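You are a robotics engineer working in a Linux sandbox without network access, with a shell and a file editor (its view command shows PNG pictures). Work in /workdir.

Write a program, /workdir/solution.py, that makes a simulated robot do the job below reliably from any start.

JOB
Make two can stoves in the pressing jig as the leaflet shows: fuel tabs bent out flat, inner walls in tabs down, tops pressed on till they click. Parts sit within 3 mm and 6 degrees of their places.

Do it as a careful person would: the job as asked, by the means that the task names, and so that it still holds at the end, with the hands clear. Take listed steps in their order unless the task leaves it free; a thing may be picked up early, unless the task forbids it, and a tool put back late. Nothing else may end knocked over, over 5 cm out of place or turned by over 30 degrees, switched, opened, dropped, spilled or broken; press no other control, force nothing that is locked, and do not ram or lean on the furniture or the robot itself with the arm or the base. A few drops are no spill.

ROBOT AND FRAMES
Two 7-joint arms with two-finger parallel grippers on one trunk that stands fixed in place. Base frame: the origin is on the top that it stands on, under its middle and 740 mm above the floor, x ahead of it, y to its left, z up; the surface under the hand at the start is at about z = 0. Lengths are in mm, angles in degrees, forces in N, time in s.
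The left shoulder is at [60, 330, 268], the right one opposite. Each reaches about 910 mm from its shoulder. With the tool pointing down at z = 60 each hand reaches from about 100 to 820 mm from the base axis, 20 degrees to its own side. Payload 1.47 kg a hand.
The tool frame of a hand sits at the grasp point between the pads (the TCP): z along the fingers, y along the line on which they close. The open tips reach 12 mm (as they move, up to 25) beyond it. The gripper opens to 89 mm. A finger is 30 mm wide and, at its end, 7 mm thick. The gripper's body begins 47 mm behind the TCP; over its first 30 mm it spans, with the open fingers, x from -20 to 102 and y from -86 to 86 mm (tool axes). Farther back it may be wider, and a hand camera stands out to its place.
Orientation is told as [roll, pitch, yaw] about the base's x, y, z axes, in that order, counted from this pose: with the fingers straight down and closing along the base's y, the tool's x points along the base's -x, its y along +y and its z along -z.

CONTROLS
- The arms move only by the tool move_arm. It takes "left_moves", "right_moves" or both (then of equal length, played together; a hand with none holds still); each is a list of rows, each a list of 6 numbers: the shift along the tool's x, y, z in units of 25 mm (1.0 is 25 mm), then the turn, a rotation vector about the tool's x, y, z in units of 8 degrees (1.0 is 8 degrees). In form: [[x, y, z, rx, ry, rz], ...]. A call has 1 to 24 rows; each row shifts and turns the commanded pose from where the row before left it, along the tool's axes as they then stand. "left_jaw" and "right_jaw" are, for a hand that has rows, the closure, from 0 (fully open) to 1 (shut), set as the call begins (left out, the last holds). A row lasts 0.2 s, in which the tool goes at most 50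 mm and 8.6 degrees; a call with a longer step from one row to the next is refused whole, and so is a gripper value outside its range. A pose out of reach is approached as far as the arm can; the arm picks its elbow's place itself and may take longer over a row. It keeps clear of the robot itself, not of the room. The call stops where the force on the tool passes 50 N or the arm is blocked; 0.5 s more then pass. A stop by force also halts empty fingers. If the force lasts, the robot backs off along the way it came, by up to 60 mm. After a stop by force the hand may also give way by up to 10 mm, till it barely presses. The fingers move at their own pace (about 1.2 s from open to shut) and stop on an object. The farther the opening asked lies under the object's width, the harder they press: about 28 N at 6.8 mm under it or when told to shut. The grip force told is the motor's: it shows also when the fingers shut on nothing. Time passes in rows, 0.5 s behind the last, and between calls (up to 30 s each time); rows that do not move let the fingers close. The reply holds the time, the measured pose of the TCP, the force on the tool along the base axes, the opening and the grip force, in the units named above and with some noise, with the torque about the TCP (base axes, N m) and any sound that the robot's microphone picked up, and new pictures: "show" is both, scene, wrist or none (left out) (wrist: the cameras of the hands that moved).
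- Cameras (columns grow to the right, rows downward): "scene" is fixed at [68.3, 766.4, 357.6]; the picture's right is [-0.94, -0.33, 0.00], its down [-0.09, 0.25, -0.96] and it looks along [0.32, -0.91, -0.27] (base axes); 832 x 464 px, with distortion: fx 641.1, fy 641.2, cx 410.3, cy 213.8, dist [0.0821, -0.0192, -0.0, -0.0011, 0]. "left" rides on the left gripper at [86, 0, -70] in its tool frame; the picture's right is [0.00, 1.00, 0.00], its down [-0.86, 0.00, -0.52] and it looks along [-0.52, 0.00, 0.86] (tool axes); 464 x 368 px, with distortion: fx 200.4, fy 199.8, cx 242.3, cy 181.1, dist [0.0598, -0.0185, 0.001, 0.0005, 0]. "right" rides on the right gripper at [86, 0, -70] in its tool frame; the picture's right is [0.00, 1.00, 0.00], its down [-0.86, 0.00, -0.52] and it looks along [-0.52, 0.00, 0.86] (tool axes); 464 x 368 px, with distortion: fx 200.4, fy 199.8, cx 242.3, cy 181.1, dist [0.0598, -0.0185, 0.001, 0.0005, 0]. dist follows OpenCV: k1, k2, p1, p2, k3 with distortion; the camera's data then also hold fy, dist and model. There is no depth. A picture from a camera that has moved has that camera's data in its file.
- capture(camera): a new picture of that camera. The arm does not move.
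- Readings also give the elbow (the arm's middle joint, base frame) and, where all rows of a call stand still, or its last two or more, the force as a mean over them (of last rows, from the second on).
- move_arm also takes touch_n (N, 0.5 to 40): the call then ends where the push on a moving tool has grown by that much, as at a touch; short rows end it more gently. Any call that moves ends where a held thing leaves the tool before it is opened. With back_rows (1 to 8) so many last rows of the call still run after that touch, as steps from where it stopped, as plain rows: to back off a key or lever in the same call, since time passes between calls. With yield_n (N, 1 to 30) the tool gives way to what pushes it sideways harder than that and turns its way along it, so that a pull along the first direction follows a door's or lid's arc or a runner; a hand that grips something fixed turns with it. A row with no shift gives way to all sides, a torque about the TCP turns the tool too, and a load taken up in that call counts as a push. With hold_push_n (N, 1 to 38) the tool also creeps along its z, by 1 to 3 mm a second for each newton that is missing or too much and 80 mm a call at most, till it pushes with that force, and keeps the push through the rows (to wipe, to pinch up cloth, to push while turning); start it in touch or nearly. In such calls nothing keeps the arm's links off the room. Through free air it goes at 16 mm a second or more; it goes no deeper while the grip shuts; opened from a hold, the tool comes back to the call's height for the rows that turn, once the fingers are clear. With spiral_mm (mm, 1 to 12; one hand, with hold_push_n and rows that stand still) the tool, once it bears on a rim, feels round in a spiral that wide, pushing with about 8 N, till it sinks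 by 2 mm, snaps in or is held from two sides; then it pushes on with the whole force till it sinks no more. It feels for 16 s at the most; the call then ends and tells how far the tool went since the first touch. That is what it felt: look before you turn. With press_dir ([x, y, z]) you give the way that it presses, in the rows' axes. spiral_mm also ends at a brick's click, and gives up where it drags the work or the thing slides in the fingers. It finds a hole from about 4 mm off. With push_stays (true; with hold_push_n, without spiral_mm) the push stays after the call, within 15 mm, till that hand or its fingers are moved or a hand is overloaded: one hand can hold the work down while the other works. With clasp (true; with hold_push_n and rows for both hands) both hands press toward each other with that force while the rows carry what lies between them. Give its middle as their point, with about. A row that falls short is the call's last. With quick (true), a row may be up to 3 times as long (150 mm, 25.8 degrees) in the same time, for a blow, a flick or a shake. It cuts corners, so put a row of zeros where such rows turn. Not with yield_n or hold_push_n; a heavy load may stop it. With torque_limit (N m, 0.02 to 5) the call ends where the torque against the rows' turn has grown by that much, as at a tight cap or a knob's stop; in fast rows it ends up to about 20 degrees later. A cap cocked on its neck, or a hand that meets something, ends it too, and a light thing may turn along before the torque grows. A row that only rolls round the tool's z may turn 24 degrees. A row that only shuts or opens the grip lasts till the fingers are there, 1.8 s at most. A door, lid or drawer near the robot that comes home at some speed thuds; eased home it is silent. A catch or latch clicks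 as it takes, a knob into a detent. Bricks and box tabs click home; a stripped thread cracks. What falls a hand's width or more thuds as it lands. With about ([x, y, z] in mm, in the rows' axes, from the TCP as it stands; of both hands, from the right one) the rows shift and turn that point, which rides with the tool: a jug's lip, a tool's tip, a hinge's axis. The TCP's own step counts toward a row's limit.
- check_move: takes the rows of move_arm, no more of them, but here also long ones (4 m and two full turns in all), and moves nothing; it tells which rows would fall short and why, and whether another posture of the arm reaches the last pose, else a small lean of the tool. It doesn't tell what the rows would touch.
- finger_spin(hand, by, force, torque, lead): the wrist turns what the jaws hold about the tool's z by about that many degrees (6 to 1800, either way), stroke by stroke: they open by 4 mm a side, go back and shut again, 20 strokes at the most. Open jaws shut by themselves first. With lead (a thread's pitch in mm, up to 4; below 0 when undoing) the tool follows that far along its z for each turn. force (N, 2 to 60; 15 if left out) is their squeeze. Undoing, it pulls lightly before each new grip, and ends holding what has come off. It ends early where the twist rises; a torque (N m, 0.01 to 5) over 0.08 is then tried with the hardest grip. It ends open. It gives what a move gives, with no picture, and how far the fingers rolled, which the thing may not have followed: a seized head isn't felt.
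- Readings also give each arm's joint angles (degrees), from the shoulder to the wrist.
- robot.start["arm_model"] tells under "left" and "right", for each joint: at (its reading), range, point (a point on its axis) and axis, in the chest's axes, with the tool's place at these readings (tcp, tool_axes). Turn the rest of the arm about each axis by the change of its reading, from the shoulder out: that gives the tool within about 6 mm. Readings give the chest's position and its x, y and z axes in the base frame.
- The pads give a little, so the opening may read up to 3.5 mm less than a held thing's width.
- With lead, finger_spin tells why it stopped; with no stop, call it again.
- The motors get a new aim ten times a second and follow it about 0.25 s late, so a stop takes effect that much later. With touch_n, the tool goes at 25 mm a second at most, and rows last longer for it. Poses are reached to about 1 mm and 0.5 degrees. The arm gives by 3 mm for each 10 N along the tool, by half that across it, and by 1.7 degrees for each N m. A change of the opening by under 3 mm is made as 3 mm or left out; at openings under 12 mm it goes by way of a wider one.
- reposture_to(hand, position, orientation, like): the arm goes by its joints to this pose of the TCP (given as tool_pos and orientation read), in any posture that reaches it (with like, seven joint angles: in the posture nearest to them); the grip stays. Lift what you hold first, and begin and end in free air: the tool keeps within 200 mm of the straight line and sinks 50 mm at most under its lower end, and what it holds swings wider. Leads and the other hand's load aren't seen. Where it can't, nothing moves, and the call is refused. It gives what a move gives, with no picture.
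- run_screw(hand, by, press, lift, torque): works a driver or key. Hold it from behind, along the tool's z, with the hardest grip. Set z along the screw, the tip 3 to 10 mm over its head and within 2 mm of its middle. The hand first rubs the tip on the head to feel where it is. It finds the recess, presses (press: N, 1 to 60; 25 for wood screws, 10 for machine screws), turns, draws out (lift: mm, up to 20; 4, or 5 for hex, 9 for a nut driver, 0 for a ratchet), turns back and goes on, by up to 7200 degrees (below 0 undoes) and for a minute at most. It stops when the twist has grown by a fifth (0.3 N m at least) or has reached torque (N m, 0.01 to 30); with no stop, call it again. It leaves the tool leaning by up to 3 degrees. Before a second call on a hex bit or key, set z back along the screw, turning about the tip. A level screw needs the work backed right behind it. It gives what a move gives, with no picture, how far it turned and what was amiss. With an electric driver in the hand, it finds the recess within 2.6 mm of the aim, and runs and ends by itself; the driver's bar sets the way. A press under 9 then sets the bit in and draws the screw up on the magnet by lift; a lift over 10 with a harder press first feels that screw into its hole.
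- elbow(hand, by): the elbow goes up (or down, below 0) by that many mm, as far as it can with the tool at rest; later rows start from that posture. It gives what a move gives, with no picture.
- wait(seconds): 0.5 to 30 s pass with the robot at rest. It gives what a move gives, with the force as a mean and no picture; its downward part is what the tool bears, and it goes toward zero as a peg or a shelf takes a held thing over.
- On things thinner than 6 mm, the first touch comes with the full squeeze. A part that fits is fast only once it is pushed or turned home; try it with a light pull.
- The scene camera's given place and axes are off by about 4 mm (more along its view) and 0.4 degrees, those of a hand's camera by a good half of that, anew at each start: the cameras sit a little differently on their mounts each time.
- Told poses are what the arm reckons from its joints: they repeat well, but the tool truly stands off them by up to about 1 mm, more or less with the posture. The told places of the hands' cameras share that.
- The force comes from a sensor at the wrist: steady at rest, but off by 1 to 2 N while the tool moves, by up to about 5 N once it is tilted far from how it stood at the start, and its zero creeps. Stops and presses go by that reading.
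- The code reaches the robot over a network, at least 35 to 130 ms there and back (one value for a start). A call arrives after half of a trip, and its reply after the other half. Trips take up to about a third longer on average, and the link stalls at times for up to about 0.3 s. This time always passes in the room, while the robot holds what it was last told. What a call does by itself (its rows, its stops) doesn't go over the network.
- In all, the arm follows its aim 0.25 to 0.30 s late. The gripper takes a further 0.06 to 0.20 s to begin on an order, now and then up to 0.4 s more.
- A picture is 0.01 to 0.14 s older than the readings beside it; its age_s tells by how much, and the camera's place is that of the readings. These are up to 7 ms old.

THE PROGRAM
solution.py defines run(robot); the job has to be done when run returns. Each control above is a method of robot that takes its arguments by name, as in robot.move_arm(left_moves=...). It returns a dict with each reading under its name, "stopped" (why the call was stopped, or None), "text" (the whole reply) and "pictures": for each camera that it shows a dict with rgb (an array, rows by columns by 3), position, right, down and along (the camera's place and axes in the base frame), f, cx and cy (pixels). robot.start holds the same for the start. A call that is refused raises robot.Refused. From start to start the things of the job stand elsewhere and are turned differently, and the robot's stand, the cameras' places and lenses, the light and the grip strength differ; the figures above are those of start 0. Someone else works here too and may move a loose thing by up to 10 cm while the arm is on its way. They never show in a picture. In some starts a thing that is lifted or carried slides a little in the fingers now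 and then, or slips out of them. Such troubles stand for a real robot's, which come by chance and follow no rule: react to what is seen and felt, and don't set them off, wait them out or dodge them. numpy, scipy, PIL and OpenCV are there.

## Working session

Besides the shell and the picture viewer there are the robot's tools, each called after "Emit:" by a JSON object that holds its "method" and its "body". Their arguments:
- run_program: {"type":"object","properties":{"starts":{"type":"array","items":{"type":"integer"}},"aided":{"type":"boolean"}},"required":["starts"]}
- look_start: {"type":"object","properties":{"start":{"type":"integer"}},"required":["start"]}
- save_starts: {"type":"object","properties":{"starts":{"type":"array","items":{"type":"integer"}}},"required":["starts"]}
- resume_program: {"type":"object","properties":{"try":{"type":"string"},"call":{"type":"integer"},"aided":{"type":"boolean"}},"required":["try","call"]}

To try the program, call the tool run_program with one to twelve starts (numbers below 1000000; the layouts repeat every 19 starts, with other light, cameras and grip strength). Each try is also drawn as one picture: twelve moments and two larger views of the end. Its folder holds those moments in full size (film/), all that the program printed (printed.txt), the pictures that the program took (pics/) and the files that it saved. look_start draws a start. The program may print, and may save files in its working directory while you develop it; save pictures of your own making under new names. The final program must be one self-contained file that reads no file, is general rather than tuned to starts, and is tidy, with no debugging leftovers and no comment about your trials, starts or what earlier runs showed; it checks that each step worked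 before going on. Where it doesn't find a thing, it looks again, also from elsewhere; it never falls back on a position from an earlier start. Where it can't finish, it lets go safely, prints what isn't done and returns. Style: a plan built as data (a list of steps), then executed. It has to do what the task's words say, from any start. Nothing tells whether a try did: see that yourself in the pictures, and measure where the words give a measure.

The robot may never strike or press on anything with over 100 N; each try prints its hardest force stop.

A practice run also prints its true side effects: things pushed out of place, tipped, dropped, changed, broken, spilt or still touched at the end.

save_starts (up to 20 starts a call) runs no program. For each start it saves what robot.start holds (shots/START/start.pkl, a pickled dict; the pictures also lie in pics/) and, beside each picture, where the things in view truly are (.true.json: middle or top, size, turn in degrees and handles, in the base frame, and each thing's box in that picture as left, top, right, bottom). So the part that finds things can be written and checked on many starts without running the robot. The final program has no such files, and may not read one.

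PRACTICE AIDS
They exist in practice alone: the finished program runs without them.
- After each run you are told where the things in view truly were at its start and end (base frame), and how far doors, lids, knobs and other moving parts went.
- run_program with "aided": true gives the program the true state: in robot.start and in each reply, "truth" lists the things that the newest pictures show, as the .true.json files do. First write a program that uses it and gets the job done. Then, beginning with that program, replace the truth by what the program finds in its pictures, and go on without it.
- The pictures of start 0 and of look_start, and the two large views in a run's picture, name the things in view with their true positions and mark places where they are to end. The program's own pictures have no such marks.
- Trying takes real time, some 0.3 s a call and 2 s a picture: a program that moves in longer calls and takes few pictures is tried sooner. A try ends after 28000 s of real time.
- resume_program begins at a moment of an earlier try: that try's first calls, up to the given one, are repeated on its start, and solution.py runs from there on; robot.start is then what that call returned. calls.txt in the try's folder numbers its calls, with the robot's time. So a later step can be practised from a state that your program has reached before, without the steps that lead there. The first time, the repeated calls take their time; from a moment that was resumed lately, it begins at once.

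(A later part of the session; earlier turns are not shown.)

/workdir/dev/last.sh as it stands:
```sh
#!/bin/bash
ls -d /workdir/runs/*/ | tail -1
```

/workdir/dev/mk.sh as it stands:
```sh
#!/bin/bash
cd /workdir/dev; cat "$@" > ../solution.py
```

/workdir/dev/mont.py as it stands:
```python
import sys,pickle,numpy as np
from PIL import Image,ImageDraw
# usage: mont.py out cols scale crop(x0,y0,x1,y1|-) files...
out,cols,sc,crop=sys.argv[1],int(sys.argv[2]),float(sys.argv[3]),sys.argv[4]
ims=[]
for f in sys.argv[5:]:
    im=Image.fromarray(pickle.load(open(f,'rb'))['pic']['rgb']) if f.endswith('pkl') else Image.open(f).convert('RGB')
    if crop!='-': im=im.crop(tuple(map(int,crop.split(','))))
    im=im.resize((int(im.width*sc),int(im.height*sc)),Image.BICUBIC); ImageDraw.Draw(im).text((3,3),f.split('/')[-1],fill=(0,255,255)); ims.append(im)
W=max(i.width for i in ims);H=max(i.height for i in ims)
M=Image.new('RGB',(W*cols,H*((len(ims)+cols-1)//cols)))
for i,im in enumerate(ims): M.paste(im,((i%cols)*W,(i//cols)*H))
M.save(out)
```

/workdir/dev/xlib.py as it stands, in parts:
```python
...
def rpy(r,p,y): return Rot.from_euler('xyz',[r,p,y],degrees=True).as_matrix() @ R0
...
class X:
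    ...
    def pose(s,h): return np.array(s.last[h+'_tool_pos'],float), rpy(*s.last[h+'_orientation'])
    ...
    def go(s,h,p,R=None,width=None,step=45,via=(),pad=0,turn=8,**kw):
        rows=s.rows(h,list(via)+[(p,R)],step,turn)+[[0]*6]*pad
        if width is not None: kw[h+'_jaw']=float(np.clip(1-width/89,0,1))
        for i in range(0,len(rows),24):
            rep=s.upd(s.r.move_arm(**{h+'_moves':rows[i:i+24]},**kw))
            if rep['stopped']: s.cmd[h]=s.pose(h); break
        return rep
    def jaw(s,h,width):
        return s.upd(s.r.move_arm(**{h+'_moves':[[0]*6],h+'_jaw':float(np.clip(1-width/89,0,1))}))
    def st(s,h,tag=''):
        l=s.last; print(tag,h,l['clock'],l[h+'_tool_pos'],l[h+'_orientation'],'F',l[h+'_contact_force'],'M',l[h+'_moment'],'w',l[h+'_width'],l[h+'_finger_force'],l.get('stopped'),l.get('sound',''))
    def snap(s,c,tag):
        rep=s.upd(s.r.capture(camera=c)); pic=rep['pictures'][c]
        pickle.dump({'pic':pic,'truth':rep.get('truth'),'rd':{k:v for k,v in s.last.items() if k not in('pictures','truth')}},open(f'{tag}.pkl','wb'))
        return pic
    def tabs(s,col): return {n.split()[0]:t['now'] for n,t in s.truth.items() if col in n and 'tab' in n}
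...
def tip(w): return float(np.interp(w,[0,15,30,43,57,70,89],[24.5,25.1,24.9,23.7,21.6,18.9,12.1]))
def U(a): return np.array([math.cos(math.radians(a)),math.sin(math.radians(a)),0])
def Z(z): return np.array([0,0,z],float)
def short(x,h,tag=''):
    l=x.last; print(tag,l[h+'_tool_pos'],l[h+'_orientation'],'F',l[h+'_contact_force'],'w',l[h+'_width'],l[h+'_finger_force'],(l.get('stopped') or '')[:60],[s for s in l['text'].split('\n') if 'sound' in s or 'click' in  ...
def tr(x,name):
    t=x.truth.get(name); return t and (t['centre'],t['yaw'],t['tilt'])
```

Emit:
{"method": "run_program", "body": {"starts": [1]}}

```text
start 1: the program ran to its end; ended at 2 s after 31 calls; force stops 0; side effects: none; picture: runs/007_start1/film.png
truly, at the start (base frame, mm): green can bottom middle [441.0, -251.0, 23.0], turned -166.0 degrees; green inner wall middle [265.0, 85.0, 27.0], turned 90.0 degrees; yellow can bottom middle [439.0, -84.0, 23.0], turned -2.0 degrees; yellow inner wall middle [265.0, -295.0, 27.0], turned 90.0 degrees; green can top middle [345.0, 169.0, 27.0], turned 165.0 degrees; yellow can top middle [335.0, -405.0, 27.0], turned -90.0 degrees; three dot green fuel tab middle [257.0, 105.0, 42.0], turned to 25.0 degrees (shut 0.0, open 90.0); one dot green fuel tab middle [251.0, 68.0, 42.0], turned to 25.0 degrees (shut 0.0, open 90.0); one dot yellow fuel tab middle [252.0, -312.0, 42.0], turned to 25.0 degrees (shut 0.0, open 90.0); pressing jig middle [335.0, -105.0, 24.0], turned -90.0 degrees; stove leaflet middle [611.0, -79.0, 133.0], turned -91.0 degrees; stove making board middle [335.0, -105.0, 15.0], turned -90.0 degrees
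truly, at the end (base frame, mm): green can bottom middle [441.0, -251.0, 23.0], turned -166.0 degrees; green inner wall middle [265.0, 85.0, 27.0], turned 90.0 degrees; yellow can bottom middle [439.0, -84.0, 23.0], turned -2.0 degrees; yellow inner wall middle [265.0, -295.0, 27.0], turned 90.0 degrees; green can top middle [345.0, 169.0, 27.0], turned 165.0 degrees; yellow can top middle [335.0, -405.0, 27.0], turned -90.0 degrees; three dot green fuel tab middle [257.0, 105.0, 42.0], turned to 25.0 degrees (shut 0.0, open 90.0); one dot green fuel tab middle [251.0, 68.0, 42.0], turned to 25.0 degrees (shut 0.0, open 90.0); pressing jig middle [335.0, -105.0, 24.0], turned -90.0 degrees; stove leaflet middle [611.0, -79.0, 133.0], turned -91.0 degrees; stove making board middle [335.0, -105.0, 15.0], turned -90.0 degrees
truly, parts that move: three dot green fuel tab turns from 0 (shut) to 90 (open) degrees: 25 at the start, 25 to 25 on the way, 25 at the end; one dot green fuel tab turns from 0 (shut) to 90 (open) degrees: 25 at the start, 25 to 25 on the way, 25 at the end; one dot yellow fuel tab turns from 0 (shut) to 90 (open) degrees: 25 at the start, 25 to 25 on the way, 25 at the end
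y 24.0 mm and 5.0 degrees; no clear posture reaches the last pose from here; it does with the tool turned by [-15.0, 0.0, 0.0] degrees about the base axes) 
left [215, -345, 55] [0. 0. 0.] left hand would fall short: row 1, 2 (row 1: the arm would meet the other arm; short by 126.0 mm and 0.0 degrees; no clear posture reaches the last pose from here; it does with the tool turned by [-21.0, 21.0, 0.0] degrees about the base axes) 
left [215, -345, 55] [  0.   0. -90.] left hand would fall short: row 1, 2 (row 1: the arm would meet the other arm; short by 127.0 mm and 23.0 degrees; no clear posture reaches the last pose from here; it does with the tool turned by [-11.0, 11.0, 0.0] degrees about the base axes) 
left [215, -345, 55] [ 0.  0. 90.] left hand would fall short: row 1, 2 (row 1: the arm would meet the other arm; short by 127.0 mm and 23.0 degrees; no clear posture reaches the last pose from here; it does with the tool turned by [-11.0, 11.0, 0.0] degrees about the base axes) 
.........................................................................................................................................................................................................................................................................................................................................................................................................................................................................................................................................................................................................................................................................................................................................................................................................................................................................................................................................................................................................................................................................................................................................................................................................................................................................................................................................................................................................................................................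...................................................................................................
```

```bash
cd $(/workdir/dev/last.sh); grep -v '^\.\.\.' printed.txt
```

```text
right [260, -319, 60] [0. 0. 0.] every row is in reach ['stopped', 'text', 'every row is in reach', 'pictures']
right [240, -319, 60] [0. 0. 0.] right hand would fall short: row 1, 2 (row 1: the arm would meet the robot's body; short by 5.0 mm and 0.0 degrees; no clear posture reaches the last pose from here; it does with the tool turned by [-15.0, 0.0, 0.0] degrees about the base axes) 
right [240, -319, 60] [ 0.  0. 90.] right hand would fall short: row 1, 2 (row 1: joint 2, 7 at its end (1 is at the shoulder); short by 18.0 mm and 8.0 degrees; another posture of the arm reaches the last pose) 
right [240, -319, 60] [  0.   0. 180.] right hand would fall short: row 1, 2 (row 1: joint 2, 7 at its end (1 is at the shoulder); short by 86.0 mm and 80.0 degrees; another posture of the arm reaches the last pose) 
right [194, -329, 55] [0. 0. 0.] right hand would fall short: row 1, 2 (row 1: the arm would meet the robot's body; short by 47.0 mm and 0.0 degrees; no clear posture reaches the last pose from here; it does with the tool turned by [0.0, 30.0, 0.0] degrees about the base axes) 
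right [194, -329, 55] [ 0.  0. 90.] right hand would fall short: row 1, 2 (row 1: the arm would meet the robot's body; short by 27.0 mm and 11.0 degrees; no clear posture reaches the last pose from here) 
right [194, -329, 55] [  0.   0. 180.] right hand would fall short: row 1, 2 (row 1: joint 2, 7 at its end (1 is at the shoulder); short by 97.0 mm and 78.0 degrees; another posture of the arm reaches the last pose) 
right [170, -256, 55] [0. 0. 0.] right hand would fall short: row 1, 2 (row 1: the arm would meet the robot's body; short by 11.0 mm and 0.0 degrees; no clear posture reaches the last pose from here; it does with the tool turned by [-15.0, 0.0, 0.0] degrees about the base axes) 
right [170, -256, 55] [ 0.  0. 90.] right hand would fall short: row 1, 2 (row 1: the arm would meet the robot's body; short by 9.0 mm and 3.0 degrees; another posture of the arm reaches the last pose) 
right [170, -256, 55] [  0.   0. 180.] right hand would fall short: row 1, 2 (row 1: joint 2, 7 at its end (1 is at the shoulder); short by 88.0 mm and 66.0 degrees; another posture of the arm reaches the last pose) 
right [125, -198, 55] [0. 0. 0.] right hand would fall short: row 2 (row 2: joint 2, 4 at its end (1 is at the shoulder); short by 35.0 mm and 0.0 degrees; another posture of the arm reaches the last pose) 
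right [125, -198, 55] [ 0.  0. 90.] right hand would fall short: row 1, 2 (row 1: the arm would meet the robot's body; short by 39.0 mm and 12.0 degrees; no clear posture reaches the last pose from here; it does with the tool turned by [-15.0, 0.0, 0.0] degrees about the base axes) 
right [125, -198, 55] [  0.   0. 180.] right hand would fall short: row 1, 2 (row 1: joint 2, 7 at its end (1 is at the shoulder); short by 81.0 mm and 51.0 degrees; another posture of the arm reaches the last pose) 
right [125, 84, 55] [0. 0. 0.] every row is in reach 
right [125, 84, 55] [ 0.  0. 90.] right hand would fall short: row 2 (row 2: joint 1 at its end (1 is at the shoulder); short by 49.0 mm and 0.0 degrees; another posture of the arm reaches the last pose) 
right [125, 84, 55] [  0.   0. 180.] right hand would fall short: row 1, 2 (row 1: joint 1, 7 at its end (1 is at the shoulder); short by 135.0 mm and 53.0 degrees; another posture of the arm reaches the last pose) 
right [125, 186, 55] [0. 0. 0.] every row is in reach 
right [125, 186, 55] [ 0.  0. 90.] right hand would fall short: row 1, 2 (row 1: joint 1 at its end (1 is at the shoulder); short by 62.0 mm and 10.0 degrees; another posture of the arm reaches the last pose) 
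right [125, 186, 55] [  0.   0. 180.] right hand would fall short: row 1, 2 (row 1: joint 1, 7 at its end (1 is at the shoulder); short by 180.0 mm and 59.0 degrees; another posture of the arm reaches the last pose) 
left [194, -329, 55] [0. 0. 0.] left hand would fall short: row 1, 2 (row 1: the arm would meet the other arm; short by 104.0 mm and 0.0 degrees; no clear posture reaches the last pose from here) 
left [194, -329, 55] [  0.   0. -90.] left hand would fall short: row 1, 2 (row 1: the arm would meet the other arm; short by 104.0 mm and 19.0 degrees; no clear posture reaches the last pose from here) 
left [194, -329, 55] [ 0.  0. 90.] left hand would fall short: row 1, 2 (row 1: the arm would meet the other arm; short by 104.0 mm and 19.0 degrees; no clear posture reaches the last pose from here) 
left [170, -256, 55] [0. 0. 0.] left hand would fall short: row 1, 2 (row 1: the arm would meet the other arm; short by 4.0 mm and 0.0 degrees; no clear posture reaches the last pose from here; it does with the tool turned by [-15.0, 0.0, 0.0] degrees about the base axes) 
left [170, -256, 55] [  0.   0. -90.] every row is in reach 
left [170, -256, 55] [ 0.  0. 90.] every row is in reach 
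left [125, -198, 55] [0. 0. 0.] left hand would fall short: row 1 (row 1: the arm would meet the other arm; short by 4.0 mm and 0.0 degrees; another posture of the arm reaches the last pose) 
left [125, -198, 55] [  0.   0. -90.] every row is in reach 
left [125, -198, 55] [ 0.  0. 90.] left hand would fall short: row 1, 2 (row 1: the arm would meet the other arm; short by 24.0 mm and 5.0 degrees; no clear posture reaches the last pose from here; it does with the tool turned by [-15.0, 0.0, 0.0] degrees about the base axes) 
left [215, -345, 55] [0. 0. 0.] left hand would fall short: row 1, 2 (row 1: the arm would meet the other arm; short by 126.0 mm and 0.0 degrees; no clear posture reaches the last pose from here; it does with the tool turned by [-21.0, 21.0, 0.0] degrees about the base axes) 
left [215, -345, 55] [  0.   0. -90.] left hand would fall short: row 1, 2 (row 1: the arm would meet the other arm; short by 127.0 mm and 23.0 degrees; no clear posture reaches the last pose from here; it does with the tool turned by [-11.0, 11.0, 0.0] degrees about the base axes) 
left [215, -345, 55] [ 0.  0. 90.] left hand would fall short: row 1, 2 (row 1: the arm would meet the other arm; short by 127.0 mm and 23.0 degrees; no clear posture reaches the last pose from here; it does with the tool turned by [-11.0, 11.0, 0.0] degrees about the base axes) 
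```

```bash
cd /workdir/dev
cat > e6.py <<'EOF'
def run(robot):
    x=X(robot); h='right'; R=rpy(0,0,0)
    def T(n): 
        x.snap(h,'t'); return tr(x,n)
    b=np.array([441,-251,0.]); w=np.array([335,-170,0.]); t=np.array([335,-405,0.]); c=np.array([265,-295,0.])
    g=14+tip(59.6)
    x.go(h,b+Z(100),R,width=75); x.go(h,b+Z(9+g),step=15,pad=1); x.jaw(h,45); short(x,h,'grip')
    x.go(h,w+Z(45+g),via=[(b+Z(110),None),(w+Z(110),None)],step=30,pad=2); short(x,h); print(T('green can bottom'))
    for off in [(3,0),(2,0),(1,0),(-1,0),(-2,0),(0,2),(0,-2),(0,0)]:
        o=np.array(off+(0,)); x.go(h,w+Z(43+g),step=5); x.go(h,w+o+Z(43+g),pad=1)
        x.go(h,w+o+Z(26+g),step=2,touch_n=4); p=x.pose(h)[0]; print(off,(p-w-Z(g)).round(1),x.last[h+'_contact_force'],T('green can bottom'))
    x.jaw(h,75); x.go(h,w+Z(110)); print(T('green can bottom'))
    g=20+tip(57)
    x.go(h,t+Z(110),width=72); x.go(h,t+Z(9+g),step=15,pad=1); x.jaw(h,42); short(x,h,'grip')
    x.go(h,w+Z(62+g),via=[(t+Z(120),None),(w+Z(120),None)],step=30,pad=2); short(x,h); print(T('yellow can top'))
    for off in [(4,0),(3,0),(2,0),(-2,0),(-3,0),(0,3),(0,-3),(0,2),(1,0),(0,0)]:
        o=np.array(off+(0,)); x.go(h,w+Z(60+g),step=5); x.go(h,w+o+Z(60+g),pad=1)
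        x.go(h,w+o+Z(36+g),step=2,touch_n=4); p=x.pose(h)[0]; print(off,(p-w-Z(g)).round(1),x.last[h+'_contact_force'],T('yellow can top'),tr(x,'green can bottom'))
    x.go(h,t+Z(10+g),via=[(w+Z(120),None),(t+Z(120),None)],step=20); x.jaw(h,72); x.go(h,t+Z(120))
    x.go(h,c+Z(110),width=0); x.go(h,c+Z(32+24.5),step=10,pad=1)
    for ww in [6,10,14,18,25]:
        x.jaw(h,ww); x.go(h,x.cmd[h][0],pad=1); short(x,h,f'inside {ww}')
    x.go(h,c+Z(110),step=10); short(x,h); print(T('yellow inner wall'),x.tabs('yellow')); x.snap(h,'in')
    x.go(h,[335,-105,120]);x.go(h,[335,-105,50],step=3,touch_n=10); short(x,h); print(T('yellow inner wall'),x.tabs('yellow'))
    print('.'*1500)
EOF
./mk.sh xlib.py e6.py
```

```text
(no output)
```

Emit:
{"method": "run_program", "body": {"starts": [1], "aided": true}}

```text
start 1: the program ran to its end; ended at 130 s after 106 calls; force stops 0; side effects: slim wall yellow is still touched; picture: runs/008_start1/film.png
truly, at the start (base frame, mm): green can bottom middle [441.0, -251.0, 23.0], turned -166.0 degrees; green inner wall middle [265.0, 85.0, 27.0], turned 90.0 degrees; yellow can bottom middle [439.0, -84.0, 23.0], turned -2.0 degrees; yellow inner wall middle [265.0, -295.0, 27.0], turned 90.0 degrees; green can top middle [345.0, 169.0, 27.0], turned 165.0 degrees; yellow can top middle [335.0, -405.0, 27.0], turned -90.0 degrees; three dot green fuel tab middle [257.0, 105.0, 42.0], turned to 25.0 degrees (shut 0.0, open 90.0); one dot green fuel tab middle [251.0, 68.0, 42.0], turned to 25.0 degrees (shut 0.0, open 90.0); one dot yellow fuel tab middle [252.0, -312.0, 42.0], turned to 25.0 degrees (shut 0.0, open 90.0); pressing jig middle [335.0, -105.0, 24.0], turned -90.0 degrees; stove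 leaflet middle [611.0, -79.0, 133.0], turned -91.0 degrees; stove making board middle [335.0, -105.0, 15.0], turned -90.0 degrees
truly, at the end (base frame, mm): green can bottom middle [334.0, -170.0, 43.0], turned -176.0 degrees; green inner wall middle [265.0, 85.0, 27.0], turned 90.0 degrees; yellow can bottom middle [439.0, -84.0, 23.0], turned -2.0 degrees; yellow inner wall middle [337.0, -107.0, 59.0], turned 92.0 degrees; green can top middle [345.0, 169.0, 27.0], turned 165.0 degrees; yellow can top middle [334.0, -405.0, 27.0], turned -90.0 degrees; three dot yellow fuel tab middle [329.0, -87.0, 74.0], turned to 25.0 degrees (shut 0.0, open 90.0); one dot yellow fuel tab middle [324.0, -124.0, 74.0], turned to 25.0 degrees (shut 0.0, open 90.0); two dot yellow fuel tab middle [359.0, -109.0, 74.0], turned to 25.0 degrees (shut 0.0, open 90.0); pressing jig middle [335.0, -105.0, 24.0], turned -90.0 degrees; stove making board middle [335.0, -105.0, 15.0], turned -90.0 degrees; one dot green fuel tab middle [251.0, 68.0, 42.0], turned to 25.0 degrees (shut 0.0, open 90.0); three dot green fuel tab middle [257.0, 105.0, 42.0], turned to 25.0 degrees (shut 0.0, open 90.0); stove leaflet middle [611.0, -79.0, 133.0], turned -91.0 degrees
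truly, parts that move: three dot green fuel tab turns from 0 (shut) to 90 (open) degrees: 25 at the start, 25 to 25 on the way, 25 at the end; one dot green fuel tab turns from 0 (shut) to 90 (open) degrees: 25 at the start, 25 to 25 on the way, 25 at the end; one dot yellow fuel tab turns from 0 (shut) to 90 (open) degrees: 25 at the start, 25 to 25 on the way, 25 at the end; three dot yellow fuel tab turns from 0 (shut) to 90 (open) degrees: 25 at the start, 25 to 25 on the way, 25 at the end; two dot yellow fuel tab turns from 0 (shut) to 90 (open) degrees: 25 at the start, 25 to 25 on the way, 25 at the end
, -175.0, 0)
(1, 0) [ 0.3  0.5 46.5] [0.4, -0.3, 0.3] ([335.0, -169.0, 53.0], -90.0, 1) ([335.0, -169.0, 43.0], -175.0, 0)
(0, 0) [ 0.5 -0.1 46.5] [0.5, -0.3, 0.5] ([335.0, -170.0, 53.0], -90.0, 0) ([335.0, -170.0, 43.0], -176.0, 0)
inside 6 [264.7, -295.2, 56.4] [0.1, 0.0, 0.0] F [0.4, -0.2, 0.1] w 5.9 0.1  []
inside 10 [264.7, -295.2, 56.4] [0.1, 0.0, 0.0] F [0.4, -0.1, 0.2] w 9.2 0.1  []
inside 14 [264.7, -295.2, 56.6] [0.1, 0.0, 0.0] F [0.5, -0.1, 0.9] w 13.7 0.0  []
inside 18 [264.8, -295.2, 56.7] [0.1, 0.0, 0.0] F [0.2, 0.1, 0.6] w 17.3 0.0  []
inside 25 [264.8, -295.2, 56.8] [0.1, 0.0, 0.0] F [0.3, -0.1, 0.8] w 25.6 0.1  []
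 [264.5, -295.0, 109.6] [0.1, -0.1, 0.1] F [0.3, -0.2, -0.3] w 25.6 0.0  []
([266.0, -295.0, 80.0], 90.0, 1) {'one': 25.0, 'three': 25.0, 'two': 25.0}
 [336.0, -105.3, 79.0] [0.1, 0.0, 0.0] F [0.2, -0.5, -0.3] w 24.8 0.0 stopped in row 17 (right hand): the force on the tool change []
([337.0, -107.0, 59.0], 92.0, 1) {'one': 25.0, 'three': 25.0, 'two': 25.0}
............................................................................................................................................................................................................................................................................................................................................................................................................................................................................................................................................................................................................................................................................................................................................................................................................................................................................................................................................................................................................................................................................................................................................................................................................................................................................................................................................................................................................................................................................................................................................................
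```

```bash
cd $(/workdir/dev/last.sh); grep -v '^\.\.\.' printed.txt
```

```text
grip [440.7, -251.3, 43.9] [-0.1, 0.0, 0.0] F [0.3, 0.1, 0.2] w 59.2 27.7  []
 [334.6, -170.4, 79.9] [0.0, 0.0, 0.0] F [0.3, 0.0, 0.0] w 59.2 28.2  []
([335.0, -171.0, 59.0], -166.0, 0)
(3, 0) [ 2.5 -0.3 33.2] [-0.2, 0.0, -0.2] ([338.0, -170.0, 48.0], -166.0, 5)
(2, 0) [ 1.8  0.6 31. ] [0.3, -0.2, 0.8] ([338.0, -170.0, 45.0], -166.0, 7)
(1, 0) [ 1.2 -0.3 30.7] [-0.1, -0.7, 0.7] ([337.0, -170.0, 45.0], -167.0, 6)
(-1, 0) [-0.2 -0.1 29.4] [0.0, -0.6, 0.3] ([336.0, -170.0, 44.0], -167.0, 3)
(-2, 0) [-2.1 -0.5 30.5] [0.7, -0.2, 0.2] ([333.0, -170.0, 45.0], -167.0, 3)
(0, 2) [-0.5  2.2 32.4] [0.0, -0.4, -0.2] ([335.0, -168.0, 47.0], -167.0, 3)
(0, -2) [ 0.3 -0.9 30.8] [0.0, -0.1, 0.4] ([336.0, -171.0, 45.0], -168.0, 3)
(0, 0) [-0.2 -0.9 30.5] [0.3, 0.0, 0.6] ([335.0, -171.0, 45.0], -168.0, 3)
([335.0, -171.0, 44.0], -169.0, 3)
grip [336.4, -404.7, 53.7] [0.0, -0.1, 0.0] F [-1.9, 0.3, 8.9] w 53.3 28.0  []
 [334.7, -168.9, 104.2] [0.1, 0.0, 0.0] F [0.3, -0.4, -0.2] w 47.2 16.5  []
([334.0, -169.0, 69.0], -90.0, 0)
(4, 0) [ 3.6  0.3 48.9] [0.1, 0.0, 0.0] ([337.0, -170.0, 56.0], -90.0, 3) ([336.0, -170.0, 44.0], -171.0, 5)
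(3, 0) [ 3.   0.  47.3] [-0.3, 0.1, 0.7] ([337.0, -170.0, 54.0], -90.0, 2) ([336.0, -170.0, 43.0], -171.0, 2)
(2, 0) [ 2.1 -0.4 46.8] [0.0, -0.2, 0.3] ([336.0, -171.0, 53.0], -90.0, 2) ([336.0, -171.0, 43.0], -171.0, 0)
(-2, 0) [-0.8  0.6 58.1] [1.3, 0.1, 0.2] ([333.0, -169.0, 65.0], -90.0, 3) ([333.0, -170.0, 44.0], -171.0, 5)
(-3, 0) [-3.9 -1.2 56.2] [0.4, -0.2, -0.4] ([332.0, -171.0, 63.0], -90.0, 4) ([333.0, -171.0, 48.0], -171.0, 8)
(0, 3) [ 0.1  3.1 56.3] [0.1, -0.5, 0.0] ([335.0, -167.0, 63.0], -90.0, 3) ([336.0, -168.0, 45.0], -171.0, 5)
(0, -3) [ 0.  -1.5 49.6] [0.1, 0.8, -0.3] ([335.0, -171.0, 56.0], -90.0, 3) ([335.0, -171.0, 44.0], -171.0, 3)
(0, 2) [ 0.5  1.  46.5] [0.3, -0.2, 0.4] ([335.0, -169.0, 53.0], -90.0, 1) ([335.0, -169.0, 43.0], -175.0, 0)
(1, 0) [ 0.3  0.5 46.5] [0.4, -0.3, 0.3] ([335.0, -169.0, 53.0], -90.0, 1) ([335.0, -169.0, 43.0], -175.0, 0)
(0, 0) [ 0.5 -0.1 46.5] [0.5, -0.3, 0.5] ([335.0, -170.0, 53.0], -90.0, 0) ([335.0, -170.0, 43.0], -176.0, 0)
inside 6 [264.7, -295.2, 56.4] [0.1, 0.0, 0.0] F [0.4, -0.2, 0.1] w 5.9 0.1  []
inside 10 [264.7, -295.2, 56.4] [0.1, 0.0, 0.0] F [0.4, -0.1, 0.2] w 9.2 0.1  []
inside 14 [264.7, -295.2, 56.6] [0.1, 0.0, 0.0] F [0.5, -0.1, 0.9] w 13.7 0.0  []
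inside 18 [264.8, -295.2, 56.7] [0.1, 0.0, 0.0] F [0.2, 0.1, 0.6] w 17.3 0.0  []
inside 25 [264.8, -295.2, 56.8] [0.1, 0.0, 0.0] F [0.3, -0.1, 0.8] w 25.6 0.1  []
 [264.5, -295.0, 109.6] [0.1, -0.1, 0.1] F [0.3, -0.2, -0.3] w 25.6 0.0  []
([266.0, -295.0, 80.0], 90.0, 1) {'one': 25.0, 'three': 25.0, 'two': 25.0}
 [336.0, -105.3, 79.0] [0.1, 0.0, 0.0] F [0.2, -0.5, -0.3] w 24.8 0.0 stopped in row 17 (right hand): the force on the tool change []
([337.0, -107.0, 59.0], 92.0, 1) {'one': 25.0, 'three': 25.0, 'two': 25.0}
```

```bash
cd /workdir/dev
cat > e7.py <<'EOF'
def frame(z,y):
    z=np.array(z,float); z/=np.linalg.norm(z); y=np.array(y,float); y-=z*(y@z); y/=np.linalg.norm(y); return np.stack([np.cross(y,z),y,z],1)
def run(robot):
    x=X(robot); h='right'
    def T(h,n='yellow inner wall'): 
        x.snap(h,'t'); return tr(x,n),x.tabs('yellow')
    c=np.array([265,-295,0.])
    # tabs at -8.6,111.4,231.4 ; tool x side (camera) has two tabs
    R=rpy(0,30,-8.6); u=U(-8.6)
    edge=c+Z(41)                      # pad's camera-side edge crosses the axis here
    tcp=edge-R[:,0]*15+R[:,2]*(14-tip(43))
    x.go(h,tcp+Z(70),R,width=64); x.go(h,tcp-R[:,2]*30,step=20); x.snap(h,'g0'); x.go(h,tcp,step=8,pad=1); x.snap(h,'g1'); x.jaw(h,28); short(x,h,'grip'); x.snap(h,'g2');print(T(h))
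    p,Rm=x.pose(h); wc=Rm.T@(c+Z(27)-p); wa=Rm.T@Z(-1.); print(wc,wa)
    x.go(h,tcp+Z(50),step=10); x.go(h,[330,-200,250]); print(T(h))
    H=np.array([330,0,280.])
    Rg=Rot.from_euler('x',90,degrees=True).as_matrix()@rpy(0,30,0); Rt=rpy(-90,0,0)
    x.go('left',H+[0,150,0],Rt,width=0); x.st('left'); print(x.last['left_joint angles'],x.last['left_elbow'])
    x.go(h,H-Rg@wc,Rg); x.st(h); print(x.last['right_joint angles'],x.last['right_elbow']); x.snap(h,'h0'); x.snap('scene','s0');print(T(h))
    x.go('left',H+[60,60,0],Rt); x.snap('left','h1')
    x.go('left',H+[0,60,0],Rt); x.snap('left','h2');  x.snap(h,'h3')
    x.go('left',H+[0,18-20+24.5,0],Rt,step=5,touch_n=4); short(x,'left'); x.snap('left','h4');  x.snap(h,'h5')
    for ww in [25,29,34]:
        x.jaw('left',ww); x.go('left',x.cmd['left'][0],pad=1); short(x,'left',f'inside {ww}'); short(x,h)
    x.jaw(h,70); short(x,'left'); x.go(h,x.cmd[h][0]-Rg[:,2]*60,step=15); x.snap(h,'h6'); x.snap('left','h7'); print(T('left'))
    x.go(h,[330,-300,300],rpy(0,0,0))
    x.go('left',[335,-105,140],rpy(0,0,0)); x.snap('left','h8'); print(T('left'))
    print('.'*1500)
EOF
./mk.sh xlib.py e7.py
```

```text
(no output)
```

Emit:
{"method": "run_program", "body": {"starts": [1], "aided": true}}

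```text
start 1: the program ran to its end; ended at 44 s after 39 calls; force stops 0; side effects: slim wall yellow is still touched; picture: runs/009_start1/film.png
truly, at the start (base frame, mm): green can bottom middle [441.0, -251.0, 23.0], turned -166.0 degrees; green inner wall middle [265.0, 85.0, 27.0], turned 90.0 degrees; yellow can bottom middle [439.0, -84.0, 23.0], turned -2.0 degrees; yellow inner wall middle [265.0, -295.0, 27.0], turned 90.0 degrees; green can top middle [345.0, 169.0, 27.0], turned 165.0 degrees; yellow can top middle [335.0, -405.0, 27.0], turned -90.0 degrees; three dot green fuel tab middle [257.0, 105.0, 42.0], turned to 25.0 degrees (shut 0.0, open 90.0); one dot green fuel tab middle [251.0, 68.0, 42.0], turned to 25.0 degrees (shut 0.0, open 90.0); one dot yellow fuel tab middle [252.0, -312.0, 42.0], turned to 25.0 degrees (shut 0.0, open 90.0); pressing jig middle [335.0, -105.0, 24.0], turned -90.0 degrees; stove leaflet middle [611.0, -79.0, 133.0], turned -91.0 degrees; stove making board middle [335.0, -105.0, 15.0], turned -90.0 degrees
truly, at the end (base frame, mm): green can bottom middle [441.0, -251.0, 23.0], turned -166.0 degrees; green inner wall middle [265.0, 85.0, 27.0], turned 90.0 degrees; yellow can bottom middle [439.0, -84.0, 23.0], turned -2.0 degrees; yellow inner wall middle [334.0, -104.0, 117.0], turned -99.0 degrees; green can top middle [345.0, 169.0, 27.0], turned 165.0 degrees; yellow can top middle [335.0, -405.0, 27.0], turned -90.0 degrees; three dot yellow fuel tab middle [323.0, -123.0, 103.0], turned to 25.0 degrees (shut 0.0, open 90.0); one dot yellow fuel tab middle [323.0, -85.0, 102.0], turned to 25.0 degrees (shut 0.0, open 90.0); pressing jig middle [335.0, -105.0, 24.0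], turned -90.0 degrees; stove making board middle [335.0, -105.0, 15.0], turned -90.0 degrees; one dot green fuel tab middle [251.0, 68.0, 42.0], turned to 25.0 degrees (shut 0.0, open 90.0); two dot green fuel tab middle [287.0, 82.0, 42.0], turned to 25.0 degrees (shut 0.0, open 90.0); stove leaflet middle [611.0, -79.0, 133.0], turned -91.0 degrees; green camp t-shirt middle [596.0, -535.0, 35.0], its own corners (two of the hem, then the upper outer ends) [[677.0, -539.0, 2.0], [601.0, -558.0, 1.0], [580.0, -436.0, 1.0], [657.0, -608.0, 3.0]], the middle of its top edge [504.0, -482.0, 2.0], 17% lying open
truly, parts that move: three dot green fuel tab turns from 0 (shut) to 90 (open) degrees: 25 at the start, 25 to 25 on the way, 25 at the end; one dot green fuel tab turns from 0 (shut) to 90 (open) degrees: 25 at the start, 25 to 25 on the way, 25 at the end; one dot yellow fuel tab turns from 0 (shut) to 90 (open) degrees: 25 at the start, 25 to 25 on the way, 25 at the end; two dot yellow fuel tab turns from 0 (shut) to 90 (open) degrees: 25 at the start, 25 to 25 on the way, 25 at the end; three dot yellow fuel tab turns from 0 (shut) to 90 (open) degrees: 25 at the start, 25 to 25 on the way, 25 at the end; two dot green fuel tab turns from 0 (shut) to 90 (open) degrees: 25 at the start, 25 to 25 on the way, 25 at the end
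0.2, 0.1, 0.2] M [-0.03, -0.01, 0.0] w 42.5 28.0 None 
[115.4, -97.0, -88.2, 138.1, -9.5, 46.8, -171.0] [231.9, -569.9, 234.1]
(([330.0, 0.0, 279.0], 180.0, 90), {'one': 25.0, 'two': 25.0, 'three': 25.0})
 [330.1, 22.7, 280.1] [-89.9, -0.1, -0.1] F [0.1, 0.9, -0.8] w 0.0 22.1  []
inside 25 [330.0, 22.8, 279.7] [-89.8, -0.1, -0.2] F [-0.7, 0.9, -2.1] w 24.5 0.0  []
 [347.7, -14.9, 279.5] [89.9, 0.1, 29.7] F [0.4, -0.3, 1.4] w 42.5 27.9  []
inside 29 [329.9, 22.6, 279.6] [-89.8, 0.0, -0.2] F [-0.5, 0.1, -1.3] w 28.4 0.1  []
 [347.5, -14.7, 279.3] [89.9, 0.1, 29.7] F [0.3, 0.6, 0.5] w 42.5 27.7  []
inside 34 [329.9, 22.4, 279.8] [-89.8, 0.0, -0.1] F [-0.2, 0.5, -1.9] w 30.1 0.0  []
 [347.5, -14.8, 279.5] [89.9, 0.1, 29.7] F [0.1, 0.0, 1.5] w 42.5 28.4  []
 [330.0, 22.5, 280.1] [-89.8, -0.1, -0.2] F [0.1, 0.7, -0.7] w 30.1 0.1  []
(([330.0, 0.0, 280.0], 179.0, 90), {'one': 25.0, 'two': 25.0, 'three': 25.0})
(([334.0, -104.0, 117.0], -99.0, 179), {'one': 25.0, 'two': 25.0, 'three': 25.0})
.........................................................................................................................................................................................................................................................................................................................................................................................................................................................................................................................................................................................................................................................................................................................................................................................................................................................................................................................................................................................................................................................................................................................................................................................................................................................................................................................................................................................................................................................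...................................................................................................
```

```bash
cd $(/workdir/dev/last.sh); grep -v '^\.\.\.' printed.txt; tail -1 calls.txt;  python3 ../../dev/mont.py ../../pics/t.png 4 1 - g?.pkl h?.pkl
```

```text
grip [282.3, -298.2, 41.9] [-0.1, 29.9, -8.9] F [0.3, -0.9, 0.6] w 42.5 28.2  []
(([265.0, -295.0, 27.0], 90.0, 0), {'one': 25.0, 'two': 25.0, 'three': 25.0})
[ 7.81845414  0.52282607 21.68267575] [-0.49848774  0.00151302  0.86689543]
(([313.0, -198.0, 236.0], 90.0, 0), {'one': 25.0, 'two': 25.0, 'three': 25.0})
 left 12.8 [329.6, 150.1, 280.5] [-90.0, -0.1, -0.1] F [0.0, 1.0, -0.8] M [-0.08, -0.04, -0.08] w 0.0 22.8 None 
[64.4, -92.7, -88.6, 167.1, -2.9, 38.7, -175.3] [-19.2, 616.9, 255.9]
 right 15.9 [347.5, -14.5, 279.3] [90.0, 0.1, 29.7] F [-0.2, 0.1, 0.2] M [-0.03, -0.01, 0.0] w 42.5 28.0 None 
[115.4, -97.0, -88.2, 138.1, -9.5, 46.8, -171.0] [231.9, -569.9, 234.1]
(([330.0, 0.0, 279.0], 180.0, 90), {'one': 25.0, 'two': 25.0, 'three': 25.0})
 [330.1, 22.7, 280.1] [-89.9, -0.1, -0.1] F [0.1, 0.9, -0.8] w 0.0 22.1  []
inside 25 [330.0, 22.8, 279.7] [-89.8, -0.1, -0.2] F [-0.7, 0.9, -2.1] w 24.5 0.0  []
 [347.7, -14.9, 279.5] [89.9, 0.1, 29.7] F [0.4, -0.3, 1.4] w 42.5 27.9  []
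inside 29 [329.9, 22.6, 279.6] [-89.8, 0.0, -0.2] F [-0.5, 0.1, -1.3] w 28.4 0.1  []
 [347.5, -14.7, 279.3] [89.9, 0.1, 29.7] F [0.3, 0.6, 0.5] w 42.5 27.7  []
inside 34 [329.9, 22.4, 279.8] [-89.8, 0.0, -0.1] F [-0.2, 0.5, -1.9] w 30.1 0.0  []
 [347.5, -14.8, 279.5] [89.9, 0.1, 29.7] F [0.1, 0.0, 1.5] w 42.5 28.4  []
 [330.0, 22.5, 280.1] [-89.8, -0.1, -0.2] F [0.1, 0.7, -0.7] w 30.1 0.1  []
(([330.0, 0.0, 280.0], 179.0, 90), {'one': 25.0, 'two': 25.0, 'three': 25.0})
(([334.0, -104.0, 117.0], -99.0, 179), {'one': 25.0, 'two': 25.0, 'three': 25.0})
39 43.7 s capture
```

View /workdir/pics/t.png

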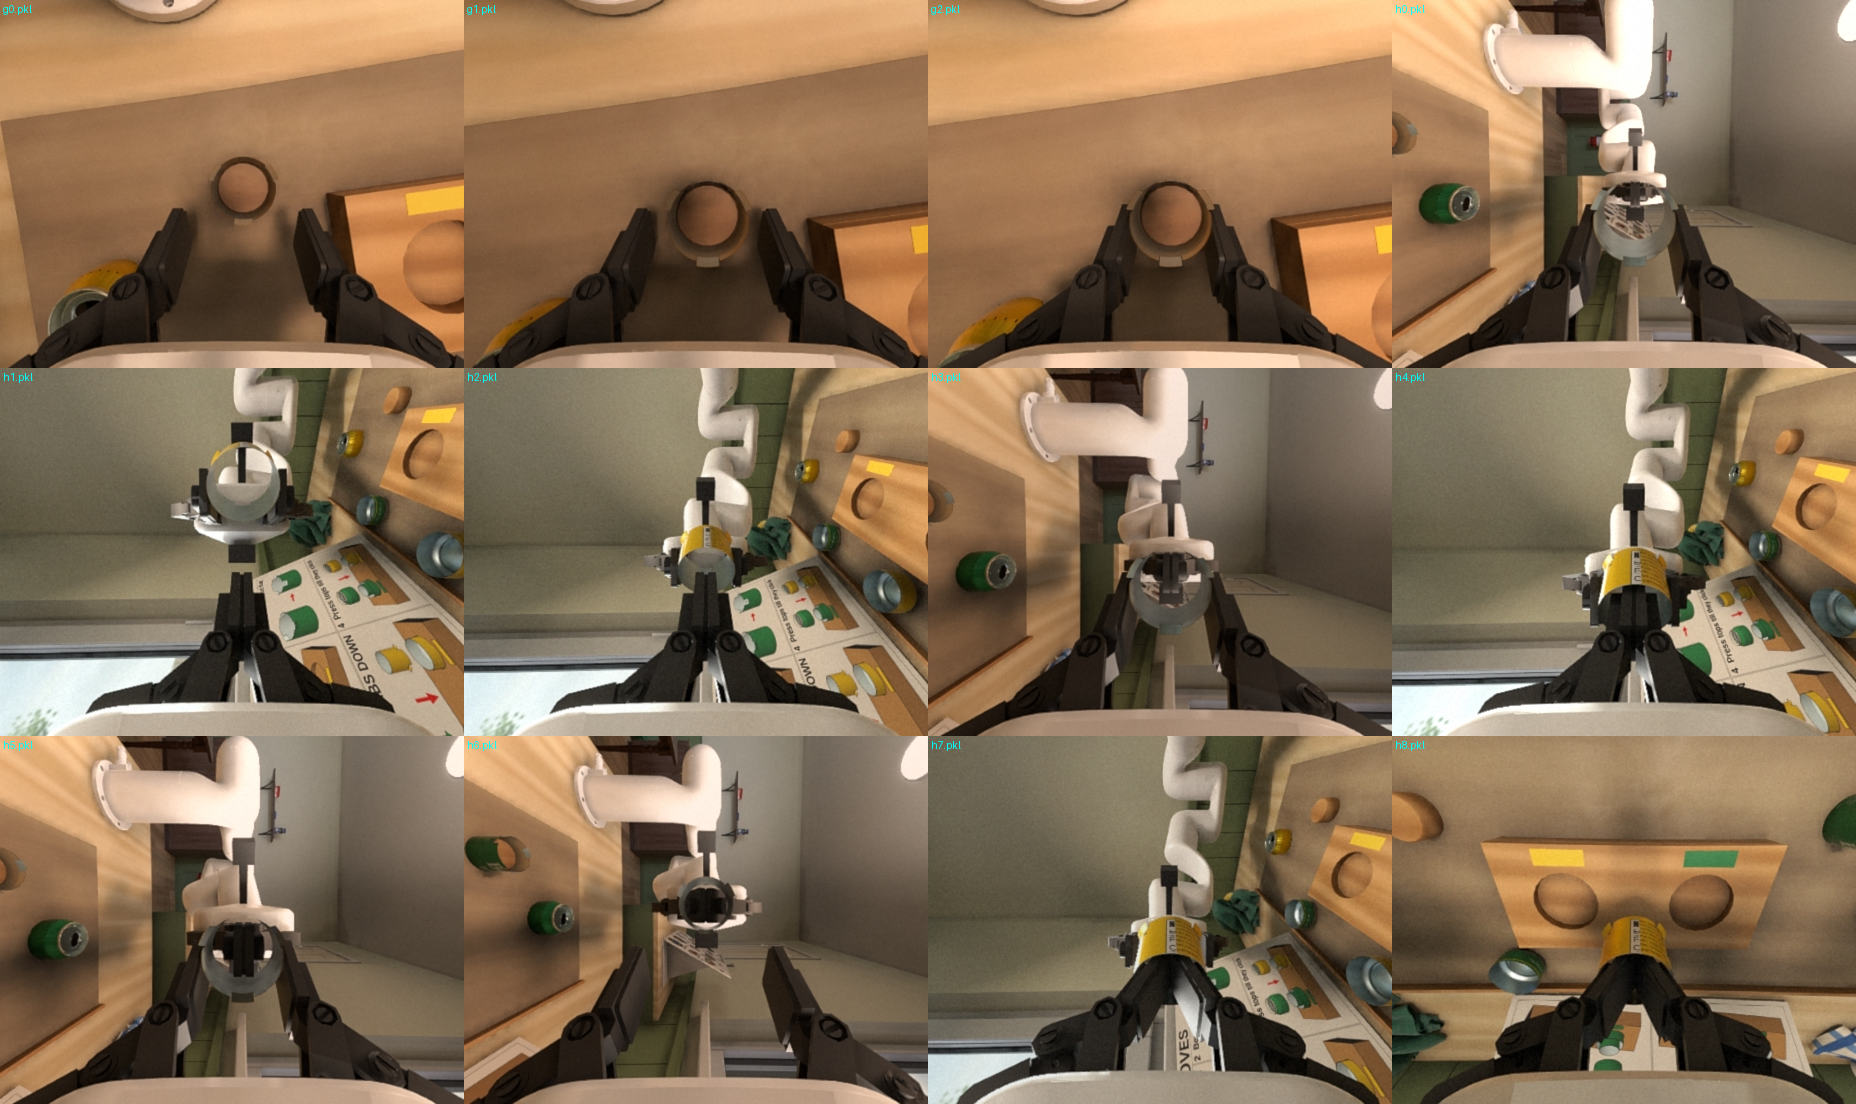

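```bash
cd $(/workdir/dev/last.sh); python3 ../../dev/mont.py ../../pics/t.png 3 3.5 160,130,330,280 h4.pkl h7.pkl h8.pkl h5.pkl h6.pkl g2.pkl
```

```text
(no output)
```

View /workdir/pics/t.png

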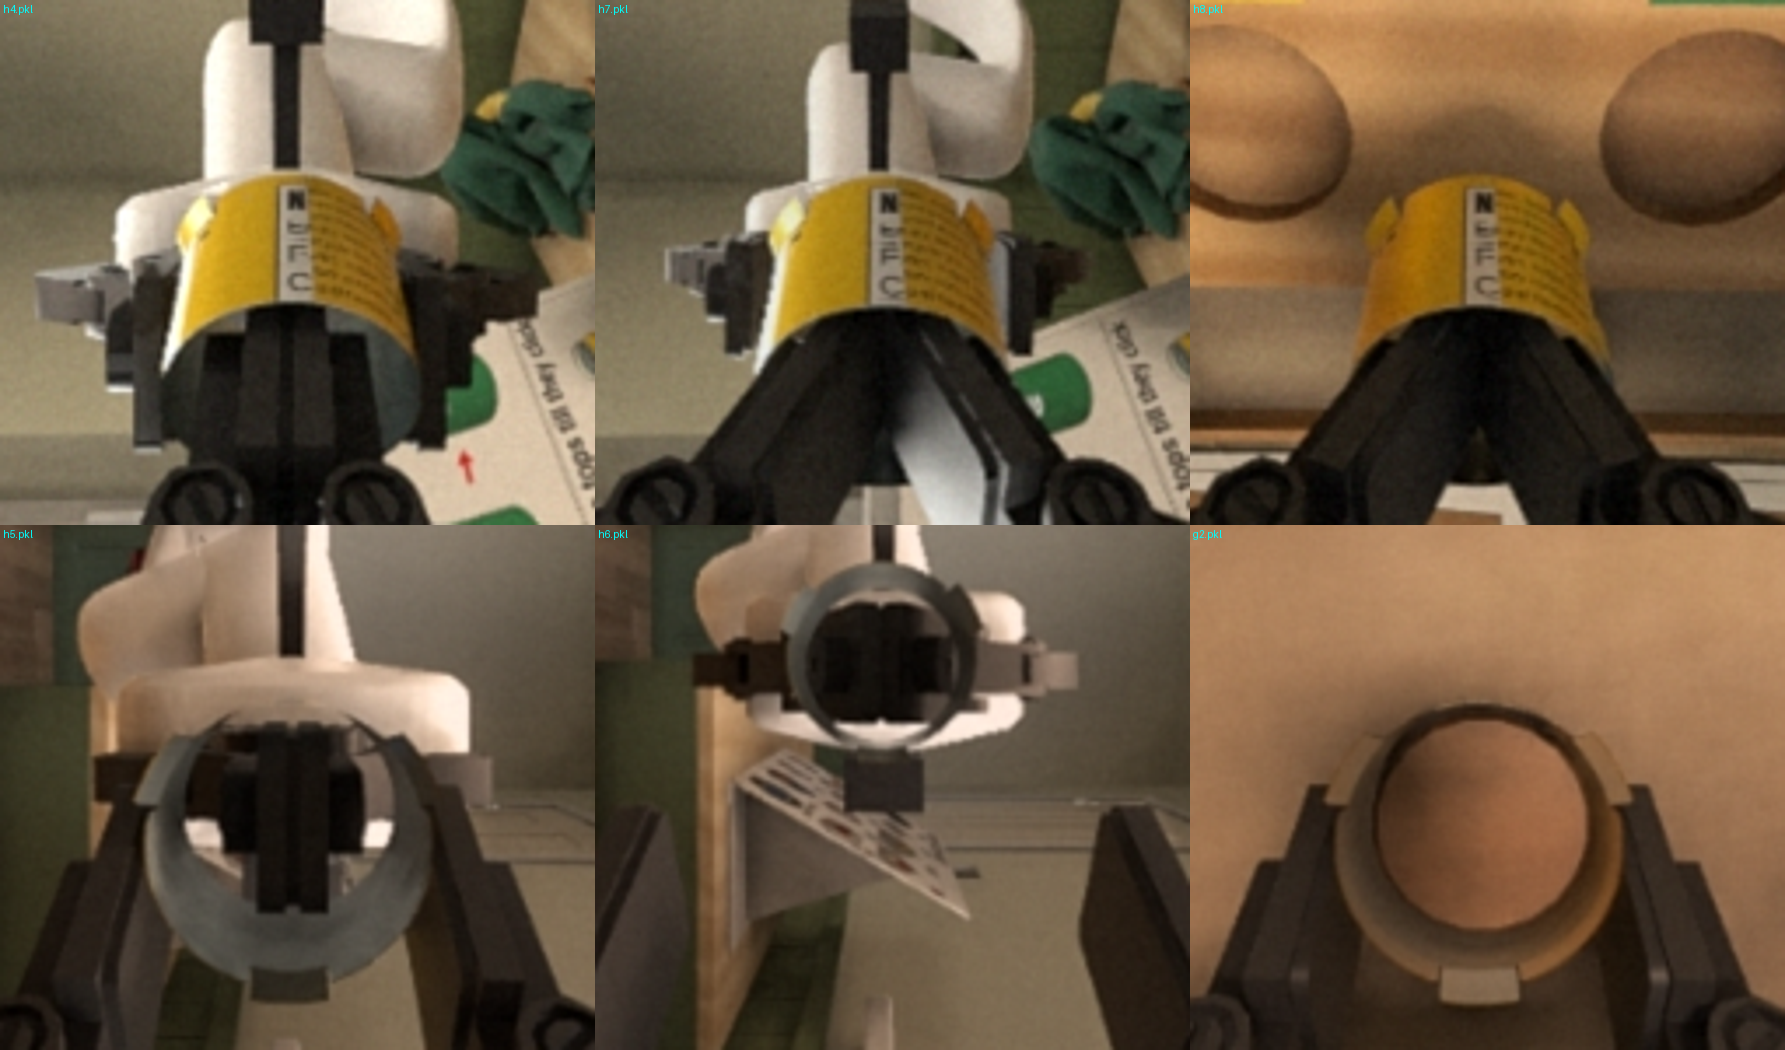

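```bash
cd /workdir/dev
cat >> xlib.py <<'EOF'
def frame(z,y):
    z=np.array(z,float); z/=np.linalg.norm(z); y=np.array(y,float); y-=z*(y@z); y/=np.linalg.norm(y); return np.stack([np.cross(y,z),y,z],1)
def rz(a): return Rot.from_euler('z',a,degrees=True).as_matrix()
def ry(a): return Rot.from_euler('y',a,degrees=True).as_matrix()
def rx(a): return Rot.from_euler('x',a,degrees=True).as_matrix()
EOF
cat > e8.py <<'EOF'
def run(robot):
    x=X(robot); h='right'
    def T(h,n='yellow inner wall'): 
        x.snap(h,'t'); return tr(x,n),x.tabs('yellow')
    c=np.array([265,-295,0.])
    R=rpy(0,30,-8.6)
    edge=c+Z(41)
    tcp=edge-R[:,0]*15+R[:,2]*(14-tip(43))
    x.go(h,tcp+Z(70),R,width=64); x.go(h,tcp-R[:,2]*30,step=20); x.go(h,tcp,step=8,pad=1); x.jaw(h,28); short(x,h,'grip')
    p,Rm=x.pose(h); wc=Rm.T@(c+Z(27)-p)
    x.go(h,tcp+Z(50),step=10); x.go(h,[330,-200,250])
    H=np.array([330,0,280.])
    Rg=rpy(90,0,0)@rz(45)@ry(30); Rt=rpy(-90,0,0)@rz(45)
    x.go('left',H+[0,100,0],Rt,width=66); x.st('left'); print(x.last['left_joint angles'],x.last['left_elbow'])
    x.go(h,H-Rg@wc,Rg); x.st(h); print(x.last['right_joint angles'],x.last['right_elbow']); x.snap(h,'h0'); print(T(h))
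    x.snap('left','h1')
    x.go('left',H+[0,18-25+tip(43),0],Rt,step=8,touch_n=4); short(x,'left'); x.snap('left','h2');  x.snap(h,'h3')
    x.jaw('left',25); short(x,'left'); short(x,h); x.snap('left','h4');  x.snap(h,'h5')
    x.jaw(h,70); short(x,'left'); x.go(h,x.cmd[h][0]-Rg[:,2]*60,step=15); x.snap(h,'h6'); x.snap('left','h7'); print(T('left'))
    x.go(h,[330,-300,300],rpy(0,0,0))
    x.go('left',[335,-105,140],rpy(0,0,0)); x.snap('left','h8'); print(T('left'))
    print([(n,t['pivot']) for n,t in x.truth.items() if 'yellow fuel' in n])
    print('.'*1500)
EOF
./mk.sh xlib.py e8.py
```

```text
(no output)
```

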